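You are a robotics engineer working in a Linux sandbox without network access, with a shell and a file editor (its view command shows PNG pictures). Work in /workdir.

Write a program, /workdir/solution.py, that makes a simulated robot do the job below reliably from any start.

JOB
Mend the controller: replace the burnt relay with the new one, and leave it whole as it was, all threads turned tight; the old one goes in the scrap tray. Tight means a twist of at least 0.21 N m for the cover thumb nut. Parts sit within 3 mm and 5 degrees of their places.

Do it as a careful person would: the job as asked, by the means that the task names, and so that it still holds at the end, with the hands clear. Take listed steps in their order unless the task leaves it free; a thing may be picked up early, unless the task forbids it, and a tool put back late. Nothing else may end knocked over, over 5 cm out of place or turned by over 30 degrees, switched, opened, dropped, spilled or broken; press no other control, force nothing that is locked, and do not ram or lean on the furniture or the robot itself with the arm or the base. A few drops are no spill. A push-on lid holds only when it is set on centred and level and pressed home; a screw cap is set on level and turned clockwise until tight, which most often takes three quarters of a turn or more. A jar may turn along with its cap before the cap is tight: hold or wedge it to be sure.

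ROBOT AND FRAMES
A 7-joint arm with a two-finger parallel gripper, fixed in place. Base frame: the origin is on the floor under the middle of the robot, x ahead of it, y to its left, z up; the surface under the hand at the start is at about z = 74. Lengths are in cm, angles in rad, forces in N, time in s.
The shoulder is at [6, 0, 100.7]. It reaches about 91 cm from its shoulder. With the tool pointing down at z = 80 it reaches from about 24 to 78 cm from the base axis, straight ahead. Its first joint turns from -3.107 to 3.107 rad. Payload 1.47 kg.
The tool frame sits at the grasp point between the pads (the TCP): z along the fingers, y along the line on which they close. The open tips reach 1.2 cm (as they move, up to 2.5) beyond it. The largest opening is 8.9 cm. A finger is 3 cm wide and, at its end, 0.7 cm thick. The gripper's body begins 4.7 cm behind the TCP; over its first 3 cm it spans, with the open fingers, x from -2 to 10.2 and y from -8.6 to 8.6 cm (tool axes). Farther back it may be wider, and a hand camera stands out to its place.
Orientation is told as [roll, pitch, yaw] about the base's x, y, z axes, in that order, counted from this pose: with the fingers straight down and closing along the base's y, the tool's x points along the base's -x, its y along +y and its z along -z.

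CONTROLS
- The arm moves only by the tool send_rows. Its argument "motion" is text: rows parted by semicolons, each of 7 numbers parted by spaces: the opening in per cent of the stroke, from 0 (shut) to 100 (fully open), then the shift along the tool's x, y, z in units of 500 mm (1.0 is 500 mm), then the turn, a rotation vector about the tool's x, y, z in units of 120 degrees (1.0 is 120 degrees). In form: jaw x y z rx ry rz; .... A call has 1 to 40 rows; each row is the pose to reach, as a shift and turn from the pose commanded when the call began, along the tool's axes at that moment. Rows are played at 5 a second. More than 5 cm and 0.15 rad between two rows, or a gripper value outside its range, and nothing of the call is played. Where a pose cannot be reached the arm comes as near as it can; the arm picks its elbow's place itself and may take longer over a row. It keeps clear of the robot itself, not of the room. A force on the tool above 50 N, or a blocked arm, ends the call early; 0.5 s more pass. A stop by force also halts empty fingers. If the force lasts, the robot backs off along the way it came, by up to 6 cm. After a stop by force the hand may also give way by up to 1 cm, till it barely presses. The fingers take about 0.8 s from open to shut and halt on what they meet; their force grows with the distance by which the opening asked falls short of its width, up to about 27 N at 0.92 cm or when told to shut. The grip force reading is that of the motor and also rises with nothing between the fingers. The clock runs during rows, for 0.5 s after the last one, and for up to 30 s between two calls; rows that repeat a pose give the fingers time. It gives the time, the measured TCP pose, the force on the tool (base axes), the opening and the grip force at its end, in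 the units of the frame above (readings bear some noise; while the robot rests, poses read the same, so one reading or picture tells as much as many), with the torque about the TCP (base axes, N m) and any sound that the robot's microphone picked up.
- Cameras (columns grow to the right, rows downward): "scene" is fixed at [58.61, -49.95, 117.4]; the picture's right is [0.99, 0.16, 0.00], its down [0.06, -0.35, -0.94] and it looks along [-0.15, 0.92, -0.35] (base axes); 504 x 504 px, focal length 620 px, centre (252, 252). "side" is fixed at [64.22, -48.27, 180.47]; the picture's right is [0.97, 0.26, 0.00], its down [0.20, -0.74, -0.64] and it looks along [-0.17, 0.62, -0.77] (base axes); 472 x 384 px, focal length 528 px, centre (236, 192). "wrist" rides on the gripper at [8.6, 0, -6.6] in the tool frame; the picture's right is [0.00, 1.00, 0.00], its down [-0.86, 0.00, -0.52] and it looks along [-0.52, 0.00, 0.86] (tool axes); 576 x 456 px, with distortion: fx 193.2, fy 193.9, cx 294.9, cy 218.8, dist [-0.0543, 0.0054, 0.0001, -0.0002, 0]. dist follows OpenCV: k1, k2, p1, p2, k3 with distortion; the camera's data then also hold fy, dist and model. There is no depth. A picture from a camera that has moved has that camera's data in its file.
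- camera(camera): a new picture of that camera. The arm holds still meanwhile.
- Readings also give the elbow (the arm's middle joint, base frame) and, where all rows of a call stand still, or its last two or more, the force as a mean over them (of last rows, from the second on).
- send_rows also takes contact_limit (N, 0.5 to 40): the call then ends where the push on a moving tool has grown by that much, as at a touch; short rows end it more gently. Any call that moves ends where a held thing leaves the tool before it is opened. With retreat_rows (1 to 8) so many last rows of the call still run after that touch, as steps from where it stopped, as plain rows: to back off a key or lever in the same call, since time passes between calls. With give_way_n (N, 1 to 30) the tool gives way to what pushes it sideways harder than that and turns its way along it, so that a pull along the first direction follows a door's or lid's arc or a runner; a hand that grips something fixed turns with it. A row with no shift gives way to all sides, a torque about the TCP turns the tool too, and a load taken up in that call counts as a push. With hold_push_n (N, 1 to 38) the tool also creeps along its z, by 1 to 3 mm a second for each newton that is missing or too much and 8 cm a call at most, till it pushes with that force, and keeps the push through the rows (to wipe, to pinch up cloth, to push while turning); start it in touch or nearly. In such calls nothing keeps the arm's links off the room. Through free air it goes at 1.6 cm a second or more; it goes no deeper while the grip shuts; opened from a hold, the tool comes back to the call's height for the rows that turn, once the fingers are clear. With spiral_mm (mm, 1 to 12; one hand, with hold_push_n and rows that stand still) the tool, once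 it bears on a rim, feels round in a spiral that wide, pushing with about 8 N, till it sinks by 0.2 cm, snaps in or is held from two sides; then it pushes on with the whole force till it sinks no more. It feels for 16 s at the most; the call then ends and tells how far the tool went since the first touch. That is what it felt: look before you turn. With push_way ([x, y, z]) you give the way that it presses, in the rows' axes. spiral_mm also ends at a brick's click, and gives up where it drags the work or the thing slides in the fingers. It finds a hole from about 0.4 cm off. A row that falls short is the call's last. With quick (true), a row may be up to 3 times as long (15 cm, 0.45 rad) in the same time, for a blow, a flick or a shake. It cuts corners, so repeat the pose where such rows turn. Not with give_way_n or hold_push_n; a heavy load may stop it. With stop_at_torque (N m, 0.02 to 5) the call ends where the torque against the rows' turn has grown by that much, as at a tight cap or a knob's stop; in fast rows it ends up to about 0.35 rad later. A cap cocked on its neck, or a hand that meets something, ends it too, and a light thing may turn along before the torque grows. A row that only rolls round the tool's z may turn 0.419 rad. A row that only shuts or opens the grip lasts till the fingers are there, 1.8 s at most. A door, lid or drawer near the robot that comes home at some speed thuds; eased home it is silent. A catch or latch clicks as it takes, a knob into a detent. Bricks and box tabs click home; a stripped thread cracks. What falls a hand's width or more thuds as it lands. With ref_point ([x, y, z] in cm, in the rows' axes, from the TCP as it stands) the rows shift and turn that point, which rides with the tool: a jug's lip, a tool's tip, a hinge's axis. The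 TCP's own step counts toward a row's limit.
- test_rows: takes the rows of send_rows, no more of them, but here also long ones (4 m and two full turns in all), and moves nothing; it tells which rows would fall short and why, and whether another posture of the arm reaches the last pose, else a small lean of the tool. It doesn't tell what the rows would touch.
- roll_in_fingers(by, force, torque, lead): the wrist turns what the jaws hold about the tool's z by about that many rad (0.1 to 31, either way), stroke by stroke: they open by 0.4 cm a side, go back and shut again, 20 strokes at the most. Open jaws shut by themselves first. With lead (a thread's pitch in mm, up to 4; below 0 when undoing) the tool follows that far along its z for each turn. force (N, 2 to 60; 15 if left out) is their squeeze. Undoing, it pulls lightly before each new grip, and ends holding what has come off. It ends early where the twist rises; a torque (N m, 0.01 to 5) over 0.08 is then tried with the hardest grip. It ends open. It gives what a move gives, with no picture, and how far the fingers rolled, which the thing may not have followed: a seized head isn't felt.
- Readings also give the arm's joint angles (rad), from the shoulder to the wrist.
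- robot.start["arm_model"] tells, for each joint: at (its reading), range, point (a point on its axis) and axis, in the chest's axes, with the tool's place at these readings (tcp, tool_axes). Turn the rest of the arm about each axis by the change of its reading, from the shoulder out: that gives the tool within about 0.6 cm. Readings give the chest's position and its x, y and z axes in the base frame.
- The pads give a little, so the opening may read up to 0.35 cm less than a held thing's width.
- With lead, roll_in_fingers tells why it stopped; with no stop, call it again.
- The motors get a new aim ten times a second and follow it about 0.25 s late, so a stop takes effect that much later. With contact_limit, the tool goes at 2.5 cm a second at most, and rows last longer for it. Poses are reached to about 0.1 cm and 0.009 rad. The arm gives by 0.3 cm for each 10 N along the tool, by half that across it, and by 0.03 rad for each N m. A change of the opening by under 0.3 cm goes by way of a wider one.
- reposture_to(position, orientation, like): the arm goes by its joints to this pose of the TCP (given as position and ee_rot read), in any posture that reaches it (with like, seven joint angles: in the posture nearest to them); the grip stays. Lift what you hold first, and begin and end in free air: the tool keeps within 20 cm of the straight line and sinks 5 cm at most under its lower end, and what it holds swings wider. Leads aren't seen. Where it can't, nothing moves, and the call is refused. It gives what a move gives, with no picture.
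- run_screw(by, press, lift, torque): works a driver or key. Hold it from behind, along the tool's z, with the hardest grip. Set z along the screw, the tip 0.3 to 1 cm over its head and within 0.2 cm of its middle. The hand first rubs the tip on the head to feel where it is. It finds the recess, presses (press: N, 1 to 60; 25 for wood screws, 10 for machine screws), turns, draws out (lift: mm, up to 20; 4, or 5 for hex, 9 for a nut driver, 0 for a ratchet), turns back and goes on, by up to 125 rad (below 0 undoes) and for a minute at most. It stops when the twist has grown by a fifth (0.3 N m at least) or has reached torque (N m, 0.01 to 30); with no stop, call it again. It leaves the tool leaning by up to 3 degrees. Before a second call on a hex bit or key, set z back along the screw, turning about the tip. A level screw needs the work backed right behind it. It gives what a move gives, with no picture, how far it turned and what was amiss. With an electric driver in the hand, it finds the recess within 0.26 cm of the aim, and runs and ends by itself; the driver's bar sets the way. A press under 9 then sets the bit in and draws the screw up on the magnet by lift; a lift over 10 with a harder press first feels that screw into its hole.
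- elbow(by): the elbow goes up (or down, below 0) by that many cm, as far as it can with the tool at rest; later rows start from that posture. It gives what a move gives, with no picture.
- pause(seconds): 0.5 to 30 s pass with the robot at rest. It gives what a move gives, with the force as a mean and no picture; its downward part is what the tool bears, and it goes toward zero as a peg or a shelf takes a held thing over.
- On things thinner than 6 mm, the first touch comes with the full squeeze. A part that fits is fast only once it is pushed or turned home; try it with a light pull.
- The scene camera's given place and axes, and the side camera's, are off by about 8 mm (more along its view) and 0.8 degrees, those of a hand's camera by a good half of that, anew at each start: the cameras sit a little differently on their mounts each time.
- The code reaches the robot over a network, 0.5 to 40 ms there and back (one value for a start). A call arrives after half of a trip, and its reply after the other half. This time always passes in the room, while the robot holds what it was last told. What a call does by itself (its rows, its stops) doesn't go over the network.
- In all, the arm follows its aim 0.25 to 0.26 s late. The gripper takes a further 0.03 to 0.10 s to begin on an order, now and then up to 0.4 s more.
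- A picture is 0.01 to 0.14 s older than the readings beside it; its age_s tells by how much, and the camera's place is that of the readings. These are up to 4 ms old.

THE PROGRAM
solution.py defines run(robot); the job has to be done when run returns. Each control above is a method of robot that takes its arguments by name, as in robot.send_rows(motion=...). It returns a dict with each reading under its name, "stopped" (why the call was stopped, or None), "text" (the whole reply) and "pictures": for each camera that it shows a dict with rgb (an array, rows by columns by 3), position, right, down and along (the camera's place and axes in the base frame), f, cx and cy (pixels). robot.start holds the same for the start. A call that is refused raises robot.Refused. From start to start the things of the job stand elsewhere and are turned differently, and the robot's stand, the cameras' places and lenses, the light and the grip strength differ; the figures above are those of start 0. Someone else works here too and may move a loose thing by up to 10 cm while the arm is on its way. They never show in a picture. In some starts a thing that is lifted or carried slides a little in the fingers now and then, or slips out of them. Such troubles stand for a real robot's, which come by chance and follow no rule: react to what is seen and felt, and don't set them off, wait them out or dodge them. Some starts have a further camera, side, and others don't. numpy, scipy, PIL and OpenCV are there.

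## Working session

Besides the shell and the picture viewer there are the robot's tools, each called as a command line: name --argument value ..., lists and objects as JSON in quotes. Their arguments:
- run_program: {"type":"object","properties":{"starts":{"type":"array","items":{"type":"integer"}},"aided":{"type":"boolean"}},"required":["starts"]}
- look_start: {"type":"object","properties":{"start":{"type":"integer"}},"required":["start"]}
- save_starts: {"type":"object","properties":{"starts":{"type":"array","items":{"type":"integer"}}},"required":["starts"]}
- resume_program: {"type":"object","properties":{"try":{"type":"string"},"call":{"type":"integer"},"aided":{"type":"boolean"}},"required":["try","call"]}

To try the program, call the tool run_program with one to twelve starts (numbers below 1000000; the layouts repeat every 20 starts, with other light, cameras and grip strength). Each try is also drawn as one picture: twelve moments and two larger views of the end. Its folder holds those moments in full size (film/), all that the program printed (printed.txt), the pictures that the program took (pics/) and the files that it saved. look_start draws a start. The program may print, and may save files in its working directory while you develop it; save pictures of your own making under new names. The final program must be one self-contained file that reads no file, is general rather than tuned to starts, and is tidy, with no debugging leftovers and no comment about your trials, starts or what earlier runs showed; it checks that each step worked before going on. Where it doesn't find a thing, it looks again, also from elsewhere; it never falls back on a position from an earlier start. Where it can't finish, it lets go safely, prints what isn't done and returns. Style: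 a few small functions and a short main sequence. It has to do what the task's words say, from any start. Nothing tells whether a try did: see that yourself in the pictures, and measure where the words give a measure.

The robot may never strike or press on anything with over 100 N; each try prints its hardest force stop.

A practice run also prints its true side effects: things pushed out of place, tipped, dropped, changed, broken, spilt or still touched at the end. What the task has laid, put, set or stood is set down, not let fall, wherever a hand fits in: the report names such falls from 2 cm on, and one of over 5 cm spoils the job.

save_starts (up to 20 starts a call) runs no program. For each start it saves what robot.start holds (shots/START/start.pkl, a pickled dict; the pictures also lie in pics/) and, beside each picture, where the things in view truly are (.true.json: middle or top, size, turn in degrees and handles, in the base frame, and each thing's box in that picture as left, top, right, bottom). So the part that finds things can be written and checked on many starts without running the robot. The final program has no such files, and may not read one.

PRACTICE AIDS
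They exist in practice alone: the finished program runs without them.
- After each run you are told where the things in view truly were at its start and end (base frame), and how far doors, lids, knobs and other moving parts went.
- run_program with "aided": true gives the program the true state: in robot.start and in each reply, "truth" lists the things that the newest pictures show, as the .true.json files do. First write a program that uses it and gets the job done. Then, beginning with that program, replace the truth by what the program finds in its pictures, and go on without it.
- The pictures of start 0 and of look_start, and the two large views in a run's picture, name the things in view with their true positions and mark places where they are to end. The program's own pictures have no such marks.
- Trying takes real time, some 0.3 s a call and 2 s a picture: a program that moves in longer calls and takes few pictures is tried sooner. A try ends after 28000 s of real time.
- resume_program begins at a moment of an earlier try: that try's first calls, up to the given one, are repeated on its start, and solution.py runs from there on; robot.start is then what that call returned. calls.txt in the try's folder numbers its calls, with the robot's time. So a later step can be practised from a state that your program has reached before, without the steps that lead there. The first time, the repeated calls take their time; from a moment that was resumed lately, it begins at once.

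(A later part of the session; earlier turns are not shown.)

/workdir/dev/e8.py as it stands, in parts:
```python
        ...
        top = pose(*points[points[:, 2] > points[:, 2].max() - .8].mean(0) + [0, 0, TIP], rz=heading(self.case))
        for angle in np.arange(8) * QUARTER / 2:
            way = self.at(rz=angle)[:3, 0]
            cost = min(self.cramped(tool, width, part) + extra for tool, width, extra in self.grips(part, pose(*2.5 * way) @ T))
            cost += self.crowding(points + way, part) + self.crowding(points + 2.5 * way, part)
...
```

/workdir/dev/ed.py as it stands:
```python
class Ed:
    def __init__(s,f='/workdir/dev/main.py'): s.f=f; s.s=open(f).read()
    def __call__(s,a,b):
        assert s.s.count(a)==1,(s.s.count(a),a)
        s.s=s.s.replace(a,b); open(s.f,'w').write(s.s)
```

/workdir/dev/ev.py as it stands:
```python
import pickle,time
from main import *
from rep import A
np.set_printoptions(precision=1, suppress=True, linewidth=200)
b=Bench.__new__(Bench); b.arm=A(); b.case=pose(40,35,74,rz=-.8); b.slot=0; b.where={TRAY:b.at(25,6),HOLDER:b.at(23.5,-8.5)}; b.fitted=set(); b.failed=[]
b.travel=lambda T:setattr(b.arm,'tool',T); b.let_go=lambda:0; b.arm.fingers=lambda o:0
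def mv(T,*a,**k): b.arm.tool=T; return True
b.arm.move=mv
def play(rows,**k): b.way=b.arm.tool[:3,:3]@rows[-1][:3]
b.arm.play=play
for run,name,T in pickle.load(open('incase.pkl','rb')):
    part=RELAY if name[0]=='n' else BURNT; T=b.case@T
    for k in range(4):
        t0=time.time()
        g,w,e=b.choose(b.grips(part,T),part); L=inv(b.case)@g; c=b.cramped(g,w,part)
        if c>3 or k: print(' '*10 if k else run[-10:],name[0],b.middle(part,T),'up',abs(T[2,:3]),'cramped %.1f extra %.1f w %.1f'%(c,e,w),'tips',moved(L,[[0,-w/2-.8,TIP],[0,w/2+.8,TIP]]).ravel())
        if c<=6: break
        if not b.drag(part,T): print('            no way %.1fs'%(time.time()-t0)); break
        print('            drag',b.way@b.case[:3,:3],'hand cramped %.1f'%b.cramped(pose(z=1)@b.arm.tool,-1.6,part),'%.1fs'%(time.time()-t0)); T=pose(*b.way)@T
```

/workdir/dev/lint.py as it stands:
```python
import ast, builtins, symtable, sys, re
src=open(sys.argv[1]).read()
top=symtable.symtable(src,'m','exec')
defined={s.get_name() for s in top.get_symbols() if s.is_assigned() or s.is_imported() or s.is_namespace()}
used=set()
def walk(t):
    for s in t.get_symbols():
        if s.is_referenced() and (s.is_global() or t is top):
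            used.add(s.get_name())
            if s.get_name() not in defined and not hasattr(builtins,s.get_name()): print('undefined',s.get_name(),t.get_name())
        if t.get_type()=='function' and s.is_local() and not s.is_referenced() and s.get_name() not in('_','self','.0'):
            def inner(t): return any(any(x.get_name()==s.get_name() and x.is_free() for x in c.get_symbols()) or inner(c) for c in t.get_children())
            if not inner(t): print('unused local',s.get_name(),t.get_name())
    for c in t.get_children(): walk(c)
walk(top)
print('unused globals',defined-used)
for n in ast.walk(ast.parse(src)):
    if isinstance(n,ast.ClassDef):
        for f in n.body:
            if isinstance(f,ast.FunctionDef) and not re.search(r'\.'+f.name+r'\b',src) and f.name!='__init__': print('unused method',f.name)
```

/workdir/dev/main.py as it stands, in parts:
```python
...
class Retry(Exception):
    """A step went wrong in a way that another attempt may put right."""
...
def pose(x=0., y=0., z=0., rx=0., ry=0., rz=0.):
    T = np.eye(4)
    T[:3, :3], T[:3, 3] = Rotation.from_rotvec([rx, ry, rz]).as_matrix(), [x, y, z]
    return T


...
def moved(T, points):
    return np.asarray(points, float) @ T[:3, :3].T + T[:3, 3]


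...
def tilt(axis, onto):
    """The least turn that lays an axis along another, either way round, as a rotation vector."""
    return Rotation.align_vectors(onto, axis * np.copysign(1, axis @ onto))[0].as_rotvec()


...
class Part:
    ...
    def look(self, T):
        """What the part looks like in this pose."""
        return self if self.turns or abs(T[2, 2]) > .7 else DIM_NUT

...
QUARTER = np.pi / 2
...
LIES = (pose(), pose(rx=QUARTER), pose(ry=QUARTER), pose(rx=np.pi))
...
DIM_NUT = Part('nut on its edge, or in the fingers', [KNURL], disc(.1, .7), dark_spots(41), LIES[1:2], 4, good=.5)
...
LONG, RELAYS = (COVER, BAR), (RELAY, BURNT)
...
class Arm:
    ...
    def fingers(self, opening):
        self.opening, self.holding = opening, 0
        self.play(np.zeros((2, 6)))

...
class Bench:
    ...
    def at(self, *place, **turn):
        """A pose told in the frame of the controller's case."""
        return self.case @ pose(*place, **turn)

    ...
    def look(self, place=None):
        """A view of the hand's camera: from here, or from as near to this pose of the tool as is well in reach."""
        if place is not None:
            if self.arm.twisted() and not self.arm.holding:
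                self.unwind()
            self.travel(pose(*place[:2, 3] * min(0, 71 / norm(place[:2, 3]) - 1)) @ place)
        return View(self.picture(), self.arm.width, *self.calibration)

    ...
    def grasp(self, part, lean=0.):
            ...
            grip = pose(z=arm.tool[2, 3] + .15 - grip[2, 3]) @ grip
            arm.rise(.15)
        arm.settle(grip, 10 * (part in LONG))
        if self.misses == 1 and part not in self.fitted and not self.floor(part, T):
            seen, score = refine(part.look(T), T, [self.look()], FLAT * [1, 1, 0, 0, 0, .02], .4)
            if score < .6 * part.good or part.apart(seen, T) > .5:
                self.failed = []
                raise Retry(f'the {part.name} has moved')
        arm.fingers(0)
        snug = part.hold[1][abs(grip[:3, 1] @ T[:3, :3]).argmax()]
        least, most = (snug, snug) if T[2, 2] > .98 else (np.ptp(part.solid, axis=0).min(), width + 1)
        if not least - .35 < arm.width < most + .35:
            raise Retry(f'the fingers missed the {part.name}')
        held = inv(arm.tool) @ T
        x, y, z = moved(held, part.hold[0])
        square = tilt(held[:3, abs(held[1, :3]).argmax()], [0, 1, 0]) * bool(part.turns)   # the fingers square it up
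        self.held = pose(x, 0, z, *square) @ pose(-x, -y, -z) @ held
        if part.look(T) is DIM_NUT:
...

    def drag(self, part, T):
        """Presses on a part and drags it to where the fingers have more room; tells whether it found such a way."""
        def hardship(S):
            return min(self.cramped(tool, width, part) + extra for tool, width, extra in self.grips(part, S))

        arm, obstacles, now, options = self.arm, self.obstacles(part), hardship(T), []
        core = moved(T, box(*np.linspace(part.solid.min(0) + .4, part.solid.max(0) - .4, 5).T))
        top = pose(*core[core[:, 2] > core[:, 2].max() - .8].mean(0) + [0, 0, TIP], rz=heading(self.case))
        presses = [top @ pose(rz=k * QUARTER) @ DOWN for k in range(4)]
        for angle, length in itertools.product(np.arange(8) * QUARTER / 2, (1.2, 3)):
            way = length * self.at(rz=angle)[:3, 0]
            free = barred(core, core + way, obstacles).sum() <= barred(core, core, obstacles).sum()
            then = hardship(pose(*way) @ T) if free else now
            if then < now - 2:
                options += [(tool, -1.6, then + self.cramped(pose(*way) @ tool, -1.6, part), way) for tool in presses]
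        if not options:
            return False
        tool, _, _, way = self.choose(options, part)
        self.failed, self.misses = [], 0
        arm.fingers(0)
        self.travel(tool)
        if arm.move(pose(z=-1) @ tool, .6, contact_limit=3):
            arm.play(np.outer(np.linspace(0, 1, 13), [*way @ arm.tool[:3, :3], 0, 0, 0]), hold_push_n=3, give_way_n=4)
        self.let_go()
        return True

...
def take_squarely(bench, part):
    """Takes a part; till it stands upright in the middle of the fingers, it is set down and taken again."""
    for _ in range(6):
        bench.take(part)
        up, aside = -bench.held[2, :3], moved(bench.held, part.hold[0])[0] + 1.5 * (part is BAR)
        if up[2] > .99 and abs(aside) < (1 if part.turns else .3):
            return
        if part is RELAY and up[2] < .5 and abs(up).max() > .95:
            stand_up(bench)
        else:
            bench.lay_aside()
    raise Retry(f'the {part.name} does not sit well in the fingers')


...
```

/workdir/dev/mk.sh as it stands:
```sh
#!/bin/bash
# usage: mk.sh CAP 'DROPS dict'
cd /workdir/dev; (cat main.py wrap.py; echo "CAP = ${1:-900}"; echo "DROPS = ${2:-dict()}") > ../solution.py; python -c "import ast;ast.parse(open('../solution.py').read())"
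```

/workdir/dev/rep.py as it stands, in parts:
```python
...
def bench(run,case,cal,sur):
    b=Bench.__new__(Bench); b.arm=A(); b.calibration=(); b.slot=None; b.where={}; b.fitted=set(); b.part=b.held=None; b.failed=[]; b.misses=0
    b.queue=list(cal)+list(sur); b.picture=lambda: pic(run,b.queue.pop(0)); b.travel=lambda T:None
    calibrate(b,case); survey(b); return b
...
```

```bash
cd /workdir/dev; export OMP_NUM_THREADS=1; cat > e13.py <<'EOF'
from ed import Ed
sub = Ed()
sub('''        for angle, length in itertools.product(np.arange(8) * QUARTER / 2, (1.2, 3)):
            way = length * self.at(rz=angle)[:3, 0]
''', '''        for angle in np.arange(8) * QUARTER / 2:
            way = 3 * self.at(rz=angle)[:3, 0]
''')
s = sub.s
a = s.index("        arm.fingers(0)\n        snug ="); b = s.index("    def drag(self, part, T):")
sub(s[a:b], '''        self.shut_on(part, T)

    def shut_on(self, part, T):
        """Shuts the fingers on the part that lies at T, checks its width and notes how it sits in them."""
        arm, (middle, size) = self.arm, part.hold
        arm.fingers(0)
        held = inv(arm.tool) @ T
        shares = abs(held[1, :3])
        snug, skew = size[shares.argmax()], shares @ size
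        if T[2, 2] > .98:
            least, most = snug, skew if part in RELAYS else snug
        else:
            least, most = np.ptp(part.solid, axis=0).min(), skew + 1 if part.turns else 5
        if not least - .35 < arm.width < most + .35:
            raise Retry(f'the fingers missed the {part.name}')
        x, y, z = moved(held, middle)
        squared = bool(part.turns) and arm.width < snug + .35       # the fingers have turned it onto its faces
        self.held = pose(x, 0, z, *tilt(held[:3, shares.argmax()], [0, 1, 0]) * squared) @ pose(-x, -y, -z) @ held
        if part.look(T) is DIM_NUT:
            self.held = pose(x, 0, z) @ LIES[1 if arm.width < 2 else 2] @ pose(z=-.7)

''')
sub('''        if up[2] > .99 and abs(aside) < (1 if part.turns else .3):
''', '''        square = not part.turns or abs(bench.held[1, :3]).max() > .99
        if square and up[2] > .99 and abs(aside) < (1 if part.turns else .3):
''')
EOF
python e13.py; awk 'length>120 {print FNR": "$0}' main.py; sed -n '/    def grasp/,/    def take(/p' main.py; python ev.py | grep -A2 "^23_\|^107\|^21_start3[347]" | cut -c1-130; python lint.py main.py | grep -v "unused local"
```

```text
    def grasp(self, part, lean=0.):
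        """Finds the part, puts the open fingers round it and shuts them."""
        arm, T = self.arm, self.find(part)
        grip, width, _ = self.choose(self.grips(part, T, lean), part)
        if part not in self.fitted:
            wedged = self.cramped(grip, width, part) * (part in RELAYS and self.floor(part, T) == CASE_FLOOR)
            if ((wedged > 6 or self.misses > 3) and self.drag(part, T)) or wedged > 12:
                raise Retry(f'the fingers have no room round the {part.name}')
        arm.opening = width + 1.6
        self.failed.append((grip, box([-1, 1], [-arm.opening / 2, arm.opening / 2], [1, 3])))
        self.misses += 1
        self.travel(grip)
        arm.settle(pose(z=arm.tool[2, 3] - grip[2, 3]) @ grip)
        if arm.move(grip, .6, contact_limit=4):
            depth = TIP - moved(inv(grip) @ T, part.solid)[:, 2].min()
            if arm.tool[2, 3] + .15 - grip[2, 3] > .55 * depth:
                raise Retry(f'something is in the way of the {part.name}')
            grip = pose(z=arm.tool[2, 3] + .15 - grip[2, 3]) @ grip
            arm.rise(.15)
        arm.settle(grip, 10 * (part in LONG))
        if self.misses == 1 and part not in self.fitted and not self.floor(part, T):
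            seen, score = refine(part.look(T), T, [self.look()], FLAT * [1, 1, 0, 0, 0, .02], .4)
            if score < .6 * part.good or part.apart(seen, T) > .5:
                self.failed = []
                raise Retry(f'the {part.name} has moved')
        self.shut_on(part, T)

    def shut_on(self, part, T):
        """Shuts the fingers on the part that lies at T, checks its width and notes how it sits in them."""
        arm, (middle, size) = self.arm, part.hold
        arm.fingers(0)
        held = inv(arm.tool) @ T
        shares = abs(held[1, :3])
        snug, skew = size[shares.argmax()], shares @ size
        if T[2, 2] > .98:
            least, most = snug, skew if part in RELAYS else snug
        else:
            least, most = np.ptp(part.solid, axis=0).min(), skew + 1 if part.turns else 5
        if not least - .35 < arm.width < most + .35:
            raise Retry(f'the fingers missed the {part.name}')
        x, y, z = moved(held, middle)
        squared = bool(part.turns) and arm.width < snug + .35       # the fingers have turned it onto its faces
        self.held = pose(x, 0, z, *tilt(held[:3, shares.argmax()], [0, 1, 0]) * squared) @ pose(-x, -y, -z) @ held
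        if part.look(T) is DIM_NUT:
            self.held = pose(x, 0, z) @ LIES[1 if arm.width < 2 else 2] @ pose(z=-.7)

    def drag(self, part, T):
        """Presses on a part and drags it to where the fingers have more room; tells whether it found such a way."""
        def hardship(S):
            return min(self.cramped(tool, width, part) + extra for tool, width, extra in self.grips(part, S))

        arm, obstacles, now, options = self.arm, self.obstacles(part), hardship(T), []
        core = moved(T, box(*np.linspace(part.solid.min(0) + .4, part.solid.max(0) - .4, 5).T))
        top = pose(*core[core[:, 2] > core[:, 2].max() - .8].mean(0) + [0, 0, TIP], rz=heading(self.case))
        presses = [top @ pose(rz=k * QUARTER) @ DOWN for k in range(4)]
        for angle in np.arange(8) * QUARTER / 2:
            way = 3 * self.at(rz=angle)[:3, 0]
            free = barred(core, core + way, obstacles).sum() <= barred(core, core, obstacles).sum()
            then = hardship(pose(*way) @ T) if free else now
            if then < now - 2:
                options += [(tool, -1.6, then + self.cramped(pose(*way) @ tool, -1.6, part), way) for tool in presses]
        if not options:
            return False
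        tool, _, _, way = self.choose(options, part)
        self.failed, self.misses = [], 0
        arm.fingers(0)
        self.travel(tool)
        if arm.move(pose(z=-1) @ tool, .6, contact_limit=3):
            arm.play(np.outer(np.linspace(0, 1, 13), [*way @ arm.tool[:3, :3], 0, 0, 0]), hold_push_n=3, give_way_n=4)
        self.let_go()
        return True

    def lift(self, part):
        """Lifts the part that is in the fingers off its place."""
        self.arm.holding, self.part = self.arm.width, part
        self.fitted.discard(part)
        if self.arm.rise(2.5, .5, contact_limit=30):
            self.arm.fingers(self.arm.width + 1.6)
            raise Retry(f'the {part.name} is caught')
        self.failed, self.misses = [], 0

    def take(self, part, lean=0.):
21_start33 b [-8.8  4.2  2.6] up [0.1 0.6 0.8] cramped 6.8 extra 4.1 w 6.2 tips [ -4.7   4.2   2.3 -12.4   4.2   2.3]
            drag [ 3. -0.  0.] hand cramped 0.2 1.6s
           b [-5.8  4.2  2.6] up [0.1 0.6 0.8] cramped 0.8 extra 4.1 w 6.2 tips [-1.7  4.2  2.3 -9.4  4.2  2.3]
--
23_start61 n [-7.7  5.1  2.4] up [0. 1. 0.] cramped 9.4 extra 0.4 w 5.0 tips [ -4.8   5.2   1.7 -11.4   4.8   1.6]
            drag [ 3. -0. -0.] hand cramped 0.1 1.9s
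           n [-4.7  5.1  2.4] up [0. 1. 0.] cramped 0.5 extra 0.4 w 5.0 tips [-1.8  5.2  1.7 -8.4  4.8  1.6]
23_start63 n [-9.8 -4.4  3.1] up [0.8 0.6 0.1] cramped 9.7 extra 2.3 w 3.3 tips [-12.1  -3.7   2.2  -8.5  -5.6   5. ]
            no way 1.0s
26_start85 b [9.8 2.3 3.6] up [0. 0. 1.] cramped 19.1 extra 1.2 w 3.3 tips [10.9  4.5  4.4  8.7  0.1  4.4]
--
107 n [0.8 5.2 2.8] up [0. 0. 1.] cramped 9.4 extra 0.4 w 2.7 tips [ 2.9  5.1  3.3 -1.4  5.3  3.3]
            drag [-3.  0.  0.] hand cramped 0.2 1.5s
           n [-2.2  5.2  2.8] up [0. 0. 1.] cramped 0.3 extra 0.4 w 2.7 tips [-0.1  5.1  3.3 -4.4  5.3  3.3]
107 n [0.8 5.  3.4] up [0.  0.7 0.7] cramped 7.0 extra 1.6 w 2.7 tips [ 3.   5.3  4.9 -1.4  5.4  4.9]
            drag [-3.  0.  0.] hand cramped 0.2 1.8s
           n [-2.2  5.   3.4] up [0.  0.7 0.7] cramped 0.3 extra 0.4 w 2.7 tips [-0.   5.3  3.8 -4.4  5.4  3.8]
unused globals {'NUT', 'run'}
```

```bash
cd /workdir/dev; export OMP_NUM_THREADS=1; python - <<'EOF'
from ed import Ed
sub = Ed()
sub("skew + 1 if part.turns else 5", "skew + 1 if part.turns else part.span + 2")
EOF
cp main.py main_v9.py; ./mk.sh 1700 "[dict(aimed=3,last=8), {'keeper bar':2,'cover':1,'right thumb nut':1,'last':6}, dict(aimed=3,last=8), {'burnt relay':1,'right thumb nut':1,'last':7}]"
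```

```text
(no output)
```

run_program --starts '[200,210,212,213,214,215,216,217,218,219,220,221]' --aided true

```text
start 200: the program ran to its end; ended at 710 s after 447 calls; force stops 0; side effects: none; picture: runs/031_start200/film.png
truly, at the start (base frame, cm): controller cover middle [44.3, 38.9, 82.7], turned -45.0 degrees; relay middle [68.5, 7.8, 76.5], turned 57.0 degrees; cover thumb nut middle [36.6, 46.5, 82.4], turned -45.0 degrees; cover thumb nut middle [51.9, 31.3, 82.4], turned -45.0 degrees; scrap tray top [66.2, 25.5, 74.4], turned -45.0 degrees
truly, at the end (base frame, cm): keeper bar middle [12.0, 52.0, 74.4], turned -45.0 degrees; controller cover middle [23.0, 60.1, 75.3], turned -45.0 degrees; relay middle [39.9, 43.3, 77.8], turned -45.0 degrees; relay middle [68.5, 7.8, 76.5], turned 57.0 degrees; relay middle [48.6, 34.5, 77.8], turned -45.0 degrees; cover thumb nut middle [25.9, 37.4, 74.7], turned -100.0 degrees; cover thumb nut middle [30.9, 31.8, 74.7], turned -83.0 degrees; burnt relay middle [66.0, 25.4, 76.9], turned -2.0 degrees; scrap tray top [66.2, 25.5, 74.4], turned -45.0 degrees; scrap tray middle [66.2, 25.5, 75.5], turned -45.0 degrees; spares holder middle [54.9, 16.3, 75.1], turned -45.0 degrees; kiln controller middle [44.3, 38.9, 78.2], turned -45.0 degrees; leaflet middle [56.8, 59.6, 87.3], turned -41.0 degrees
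{'burnt relay': 1, 'right thumb nut': 1, 'last': 7}
The controller is mended.
sim 710.3 wall 976 pics 81 {'the right thumb nut does not lie on the ': 1, 'the fingers have no room round the burnt': 1}

start 210: the program ran to its end; ended at 851 s after 538 calls; force stops 0; side effects: none; picture: runs/031_start210/film.png
truly, at the start (base frame, cm): controller cover middle [37.2, 38.9, 82.7], turned -45.0 degrees; relay middle [62.6, 13.5, 76.5], turned -92.0 degrees; cover thumb nut middle [29.6, 46.5, 82.4], turned -45.0 degrees; cover thumb nut middle [44.8, 31.3, 82.4], turned -45.0 degrees; scrap tray top [59.1, 25.5, 74.4], turned -45.0 degrees; spares holder middle [47.8, 16.3, 75.1], turned -45.0 degrees; scrap tray middle [59.1, 25.5, 75.5], turned -45.0 degrees; kiln controller middle [37.2, 38.9, 78.2], turned -45.0 degrees
truly, at the end (base frame, cm): keeper bar middle [5.0, 51.9, 74.4], turned -45.0 degrees; controller cover middle [15.8, 60.0, 75.3], turned -45.0 degrees; relay middle [32.8, 43.3, 77.8], turned -45.0 degrees; relay middle [37.2, 38.9, 77.8], turned -45.0 degrees; relay middle [41.6, 34.5, 77.8], turned -45.0 degrees; cover thumb nut middle [19.5, 36.7, 74.7], turned -134.0 degrees; cover thumb nut middle [25.2, 31.2, 74.7], turned -96.0 degrees; burnt relay middle [59.3, 25.3, 76.9], turned 0.0 degrees; scrap tray top [59.1, 25.5, 74.4], turned -45.0 degrees; kiln controller middle [37.2, 38.9, 78.2], turned -45.0 degrees; leaflet middle [52.2, 59.1, 87.3], turned -50.0 degrees; spares holder middle [47.8, 16.3, 75.1], turned -45.0 degrees; scrap tray middle [59.1, 25.5, 75.5], turned -45.0 degrees
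{'aimed': 3, 'last': 8}
The controller is mended.
sim 850.6 wall 1043 pics 85 {'the fingers have no room round the new r': 4}

start 212: the program ran to its end; ended at 656 s after 418 calls; force stops 0; side effects: none; picture: runs/031_start212/film.png
truly, at the start (base frame, cm): controller cover middle [44.3, 31.8, 82.7], turned -45.0 degrees; relay middle [42.2, 14.3, 76.5], turned -142.0 degrees; cover thumb nut middle [36.6, 39.5, 82.4], turned -45.0 degrees; cover thumb nut middle [51.9, 24.2, 82.4], turned -45.0 degrees; scrap tray top [66.2, 18.4, 74.4], turned -45.0 degrees; kiln controller middle [44.3, 31.8, 78.2], turned -45.0 degrees; leaflet middle [65.4, 43.7, 87.3], turned -48.0 degrees
truly, at the end (base frame, cm): keeper bar middle [12.2, 44.8, 74.4], turned -45.0 degrees; controller cover middle [22.9, 53.2, 75.3], turned -45.0 degrees; relay middle [39.9, 36.2, 77.8], turned -45.0 degrees; relay middle [42.2, 14.3, 76.5], turned -142.0 degrees; relay middle [48.6, 27.4, 77.8], turned -45.0 degrees; cover thumb nut middle [26.7, 29.7, 74.7], turned 47.0 degrees; cover thumb nut middle [32.2, 23.9, 74.7], turned 76.0 degrees; burnt relay middle [44.3, 31.8, 77.8], turned -45.0 degrees; scrap tray top [66.2, 18.4, 74.4], turned -45.0 degrees; kiln controller middle [44.3, 31.8, 78.2], turned -45.0 degrees
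{'keeper bar': 2, 'cover': 1, 'right thumb nut': 1, 'last': 6}
The controller is mended.
sim 656.0 wall 868 pics 68 {}

start 213: the program ran to its end; ended at 549 s after 340 calls; force stops 0; side effects: none; picture: runs/031_start213/film.png
truly, at the start (base frame, cm): controller cover middle [44.3, 31.8, 82.7], turned -45.0 degrees; relay middle [42.7, 13.0, 76.5], turned -113.0 degrees; cover thumb nut middle [36.6, 39.5, 82.4], turned -45.0 degrees; cover thumb nut middle [51.9, 24.2, 82.4], turned -45.0 degrees; scrap tray top [62.6, 18.7, 74.4], turned -107.0 degrees; kiln controller middle [44.3, 31.8, 78.2], turned -45.0 degrees; leaflet middle [57.9, 55.6, 87.3], turned -54.0 degrees; scrap tray middle [62.6, 18.7, 75.5], turned -107.0 degrees; spares holder middle [54.9, 9.2, 75.1], turned -45.0 degrees
truly, at the end (base frame, cm): keeper bar middle [12.0, 44.9, 74.4], turned -45.0 degrees; controller cover middle [23.0, 52.9, 75.3], turned -45.0 degrees; relay middle [39.9, 36.2, 77.8], turned -45.0 degrees; relay middle [42.7, 13.0, 76.5], turned -113.0 degrees; relay middle [48.6, 27.4, 77.8], turned -45.0 degrees; cover thumb nut middle [26.6, 29.7, 74.7], turned -20.0 degrees; cover thumb nut middle [32.4, 24.1, 74.7], turned 45.0 degrees; burnt relay middle [62.7, 18.5, 76.9], turned -16.0 degrees; scrap tray middle [62.6, 18.7, 75.5], turned -107.0 degrees; spares holder middle [54.9, 9.2, 75.1], turned -45.0 degrees; kiln controller middle [44.2, 31.8, 78.2], turned -45.0 degrees; leaflet middle [57.9, 55.6, 87.3], turned -54.0 degrees
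{'burnt relay': 1, 'right thumb nut': 1, 'last': 7}
The controller is mended.
sim 549.5 wall 787 pics 53 {}

start 214: the program ran to its end; ended at 780 s after 480 calls; force stops 0; side effects: none; picture: runs/031_start214/film.png
truly, at the start (base frame, cm): controller cover middle [37.2, 31.8, 82.7], turned -45.0 degrees; relay middle [40.0, 6.8, 76.5], turned -179.0 degrees; cover thumb nut middle [29.6, 39.5, 82.4], turned -45.0 degrees; cover thumb nut middle [44.8, 24.2, 82.4], turned -45.0 degrees; scrap tray top [59.1, 18.4, 74.4], turned -45.0 degrees; kiln controller middle [37.2, 31.8, 78.2], turned -45.0 degrees; leaflet middle [49.3, 53.7, 87.3], turned -57.0 degrees
truly, at the end (base frame, cm): keeper bar middle [5.0, 45.0, 74.4], turned -45.0 degrees; controller cover middle [16.0, 53.1, 75.3], turned -45.0 degrees; relay middle [32.8, 36.2, 77.8], turned -45.0 degrees; relay middle [37.2, 31.8, 77.8], turned -45.0 degrees; relay middle [41.6, 27.4, 77.8], turned -45.0 degrees; cover thumb nut middle [19.6, 29.7, 74.7], turned 59.0 degrees; cover thumb nut middle [25.1, 24.1, 74.7], turned 75.0 degrees; burnt relay middle [59.2, 18.5, 76.9], turned -90.0 degrees; scrap tray top [59.1, 18.4, 74.4], turned -45.0 degrees; kiln controller middle [37.2, 31.8, 78.2], turned -45.0 degrees; leaflet middle [49.3, 53.7, 87.3], turned -57.0 degrees; spares holder middle [47.8, 9.2, 75.1], turned -45.0 degrees; scrap tray middle [59.1, 18.4, 75.5], turned -45.0 degrees
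{'aimed': 3, 'last': 8}
The controller is mended.
sim 779.7 wall 954 pics 78 {'the fingers have no room round the new r': 1}

start 215: the program ran to its end; ended at 730 s after 465 calls; force stops 0; side effects: none; picture: runs/031_start215/film.png
truly, at the start (base frame, cm): controller cover middle [33.7, 42.4, 82.7], turned -45.0 degrees; relay middle [53.4, 13.6, 76.5], turned -44.0 degrees; cover thumb nut middle [26.0, 50.1, 82.4], turned -45.0 degrees; cover thumb nut middle [41.3, 34.8, 82.4], turned -45.0 degrees; scrap tray top [55.6, 29.0, 74.4], turned -45.0 degrees; kiln controller middle [33.7, 42.4, 78.2], turned -45.0 degrees
truly, at the end (base frame, cm): keeper bar middle [1.5, 55.6, 74.4], turned -45.0 degrees; controller cover middle [12.4, 63.6, 75.3], turned -45.0 degrees; relay middle [29.3, 46.8, 77.8], turned -45.0 degrees; relay middle [33.7, 42.4, 77.8], turned -45.0 degrees; relay middle [38.0, 38.0, 77.8], turned -45.0 degrees; cover thumb nut middle [16.1, 40.2, 74.7], turned -14.0 degrees; cover thumb nut middle [21.8, 34.8, 74.7], turned 42.0 degrees; burnt relay middle [55.4, 29.0, 76.9], turned -1.0 degrees; scrap tray top [55.6, 29.0, 74.4], turned -45.0 degrees; kiln controller middle [33.6, 42.4, 78.2], turned -45.0 degrees; leaflet middle [54.3, 61.3, 87.3], turned -41.0 degrees; spares holder middle [44.3, 19.8, 75.1], turned -45.0 degrees; scrap tray middle [55.6, 29.0, 75.5], turned -45.0 degrees
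{'aimed': 3, 'last': 8}
The controller is mended.
sim 730.1 wall 960 pics 77 {'the new relay has swung round in the fin': 3}

start 216: the program ran to its end; ended at 725 s after 485 calls; force stops 0; side effects: none; picture: runs/031_start216/film.png
truly, at the start (base frame, cm): controller cover middle [37.2, 31.8, 82.7], turned -45.0 degrees; relay middle [66.7, 10.2, 76.5], turned 111.0 degrees; cover thumb nut middle [29.6, 39.5, 82.4], turned -45.0 degrees; cover thumb nut middle [44.8, 24.2, 82.4], turned -45.0 degrees; scrap tray top [59.1, 18.4, 74.4], turned -45.0 degrees; kiln controller middle [37.2, 31.8, 78.2], turned -45.0 degrees; leaflet middle [59.5, 42.4, 87.3], turned -44.0 degrees; spares holder middle [47.8, 9.2, 75.1], turned -45.0 degrees; scrap tray middle [59.1, 18.4, 75.5], turned -45.0 degrees
truly, at the end (base frame, cm): keeper bar middle [5.0, 45.0, 74.4], turned -45.0 degrees; controller cover middle [15.8, 53.1, 75.3], turned -45.0 degrees; relay middle [32.8, 36.2, 77.8], turned -45.0 degrees; relay middle [66.7, 10.2, 76.5], turned 111.0 degrees; relay middle [41.6, 27.4, 77.8], turned -45.0 degrees; cover thumb nut middle [19.4, 29.7, 74.7], turned 80.0 degrees; cover thumb nut middle [25.1, 24.1, 74.7], turned 25.0 degrees; burnt relay middle [37.2, 31.8, 77.8], turned -45.0 degrees; scrap tray top [59.1, 18.4, 74.4], turned -45.0 degrees; mosaic tile middle [-18.0, 79.2, 76.0], turned -55.0 degrees; mosaic tile middle [-11.8, 85.3, 76.0], turned -36.0 degrees
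{'keeper bar': 2, 'cover': 1, 'right thumb nut': 1, 'last': 6}
The controller is mended.
sim 724.8 wall 996 pics 75 {'something is in the way of the keeper ba': 2}

start 217: the program ran to its end; ended at 578 s after 381 calls; force stops 0; side effects: none; picture: runs/031_start217/film.png
truly, at the start (base frame, cm): controller cover middle [33.7, 35.4, 82.7], turned -45.0 degrees; relay middle [41.6, 7.0, 76.5], turned 48.0 degrees; cover thumb nut middle [26.0, 43.0, 82.4], turned -45.0 degrees; cover thumb nut middle [41.3, 27.7, 82.4], turned -45.0 degrees; scrap tray top [55.6, 21.9, 74.4], turned -45.0 degrees; kiln controller middle [33.7, 35.4, 78.2], turned -45.0 degrees
truly, at the end (base frame, cm): keeper bar middle [1.4, 48.4, 74.4], turned -45.0 degrees; controller cover middle [12.4, 56.6, 75.3], turned -45.0 degrees; relay middle [29.3, 39.7, 77.8], turned -45.0 degrees; relay middle [41.6, 7.0, 76.5], turned 48.0 degrees; relay middle [38.0, 31.0, 77.8], turned -45.0 degrees; cover thumb nut middle [16.0, 33.3, 74.7], turned 58.0 degrees; cover thumb nut middle [21.7, 27.6, 74.7], turned 139.0 degrees; burnt relay middle [56.2, 21.3, 75.8], turned -46.0 degrees; scrap tray top [55.9, 21.7, 74.4], turned -45.0 degrees; scrap tray middle [55.9, 21.7, 75.5], turned -45.0 degrees; spares holder middle [44.3, 12.7, 75.1], turned -45.0 degrees; leaflet middle [60.2, 44.8, 87.3], turned -36.0 degrees; kiln controller middle [33.7, 35.3, 78.2], turned -45.0 degrees
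{'burnt relay': 1, 'right thumb nut': 1, 'last': 7}
The controller is mended.
sim 578.4 wall 782 pics 66 {'it slipped out of the fingers': 1}

start 218: the program ran to its end; ended at 756 s after 456 calls; force stops 0; side effects: none; picture: runs/031_start218/film.png
truly, at the start (base frame, cm): controller cover middle [47.8, 35.4, 82.7], turned -45.0 degrees; relay middle [53.8, 17.4, 75.7], turned -172.0 degrees; cover thumb nut middle [40.2, 43.0, 82.4], turned -45.0 degrees; cover thumb nut middle [55.4, 27.7, 82.4], turned -45.0 degrees; scrap tray top [66.1, 24.4, 74.4], turned 42.0 degrees; kiln controller middle [47.8, 35.4, 78.2], turned -45.0 degrees; spares holder middle [56.1, 8.9, 75.1], turned -51.0 degrees; scrap tray middle [66.1, 24.4, 75.5], turned 42.0 degrees
truly, at the end (base frame, cm): keeper bar middle [15.6, 48.3, 74.4], turned -44.0 degrees; controller cover middle [26.5, 56.5, 75.3], turned -45.0 degrees; relay middle [43.4, 39.7, 77.8], turned -45.0 degrees; relay middle [47.8, 35.3, 77.8], turned 135.0 degrees; relay middle [52.2, 31.0, 77.8], turned -45.0 degrees; cover thumb nut middle [30.1, 33.2, 74.7], turned -119.0 degrees; cover thumb nut middle [35.8, 27.6, 74.7], turned -111.0 degrees; burnt relay middle [66.2, 24.3, 76.9], turned -3.0 degrees; scrap tray top [66.1, 24.4, 74.4], turned 42.0 degrees; kiln controller middle [47.8, 35.3, 78.2], turned -45.0 degrees; leaflet middle [65.5, 56.4, 87.3], turned -39.0 degrees; scrap tray middle [66.1, 24.4, 75.5], turned 42.0 degrees; spares holder middle [56.1, 8.9, 75.1], turned -51.0 degrees
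{'aimed': 3, 'last': 8}
The controller is mended.
sim 755.8 wall 983 pics 76 {'the fingers have no room round the new r': 1}

start 219: the program ran to its end; ended at 607 s after 383 calls; force stops 0; side effects: none; picture: runs/031_start219/film.png
truly, at the start (base frame, cm): controller cover middle [47.8, 35.4, 82.7], turned -45.0 degrees; relay middle [67.4, 11.4, 76.5], turned -112.0 degrees; cover thumb nut middle [40.2, 43.0, 82.4], turned -45.0 degrees; cover thumb nut middle [55.4, 27.7, 82.4], turned -45.0 degrees; scrap tray top [69.7, 21.9, 74.4], turned -45.0 degrees; spares holder middle [58.4, 12.7, 75.1], turned -45.0 degrees; scrap tray middle [69.7, 21.9, 75.5], turned -45.0 degrees; kiln controller middle [47.8, 35.4, 78.2], turned -45.0 degrees
truly, at the end (base frame, cm): keeper bar middle [15.5, 48.5, 74.4], turned -45.0 degrees; controller cover middle [26.6, 56.6, 75.3], turned -45.0 degrees; relay middle [43.4, 39.7, 77.8], turned -45.0 degrees; relay middle [67.4, 11.4, 76.5], turned -112.0 degrees; relay middle [52.2, 31.0, 77.8], turned -45.0 degrees; cover thumb nut middle [30.1, 33.3, 74.7], turned 3.0 degrees; cover thumb nut middle [35.7, 27.5, 74.7], turned 128.0 degrees; burnt relay middle [69.7, 23.6, 76.1], turned 1.0 degrees; scrap tray top [69.7, 21.9, 74.4], turned -45.0 degrees; scrap tray middle [69.7, 21.9, 75.5], turned -45.0 degrees; spares holder middle [58.4, 12.7, 75.1], turned -45.0 degrees; kiln controller middle [47.8, 35.4, 78.2], turned -45.0 degrees; leaflet middle [60.9, 56.9, 87.3], turned -32.0 degrees
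{'burnt relay': 1, 'right thumb nut': 1, 'last': 7}
The controller is mended.
sim 607.2 wall 806 pics 56 {'the right thumb nut has moved': 1}

start 220: the program ran to its end; ended at 644 s after 442 calls; force stops 0; side effects: none; picture: runs/031_start220/film.png
truly, at the start (base frame, cm): controller cover middle [44.3, 38.9, 82.7], turned -45.0 degrees; relay middle [68.5, 7.8, 76.5], turned 57.0 degrees; cover thumb nut middle [36.6, 46.5, 82.4], turned -45.0 degrees; cover thumb nut middle [51.9, 31.3, 82.4], turned -45.0 degrees; scrap tray top [66.2, 25.5, 74.4], turned -45.0 degrees; kiln controller middle [44.3, 38.9, 78.2], turned -45.0 degrees; leaflet middle [56.8, 59.6, 87.3], turned -41.0 degrees
truly, at the end (base frame, cm): 
{'keeper bar': 2, 'cover': 1, 'right thumb nut': 1, 'last': 6}
The controller is mended.
sim 644.4 wall 859 pics 61 {}

start 221: the program ran to its end; ended at 758 s after 476 calls; force stops 0; side effects: none; picture: runs/031_start221/film.png
truly, at the start (base frame, cm): controller cover middle [40.7, 35.4, 82.7], turned -45.0 degrees; relay middle [60.5, 4.7, 76.5], turned -7.0 degrees; cover thumb nut middle [33.1, 43.0, 82.4], turned -45.0 degrees; cover thumb nut middle [48.4, 27.7, 82.4], turned -45.0 degrees; scrap tray top [62.6, 21.9, 74.4], turned -45.0 degrees; spares holder middle [51.3, 12.7, 75.1], turned -45.0 degrees; scrap tray middle [62.6, 21.9, 75.5], turned -45.0 degrees; kiln controller middle [40.7, 35.4, 78.2], turned -45.0 degrees
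truly, at the end (base frame, cm): keeper bar middle [8.5, 48.4, 74.4], turned -45.0 degrees; controller cover middle [19.5, 56.6, 75.3], turned -45.0 degrees; relay middle [36.3, 39.7, 77.8], turned -45.0 degrees; relay middle [40.7, 35.4, 77.8], turned 135.0 degrees; relay middle [45.1, 31.0, 77.8], turned -45.0 degrees; cover thumb nut middle [22.9, 33.2, 74.7], turned 17.0 degrees; cover thumb nut middle [28.7, 27.4, 74.7], turned -8.0 degrees; burnt relay middle [62.7, 21.9, 76.9], turned 0.0 degrees; scrap tray top [62.7, 21.9, 74.4], turned -45.0 degrees; kiln controller middle [40.7, 35.4, 78.2], turned -45.0 degrees; leaflet middle [62.7, 47.9, 87.3], turned -41.0 degrees; spares holder middle [51.3, 12.7, 75.1], turned -45.0 degrees; scrap tray middle [62.7, 21.9, 75.5], turned -45.0 degrees
{'aimed': 3, 'last': 8}
The controller is mended.
sim 757.7 wall 911 pics 79 {'the new relay has swung round in the fin': 3}
```

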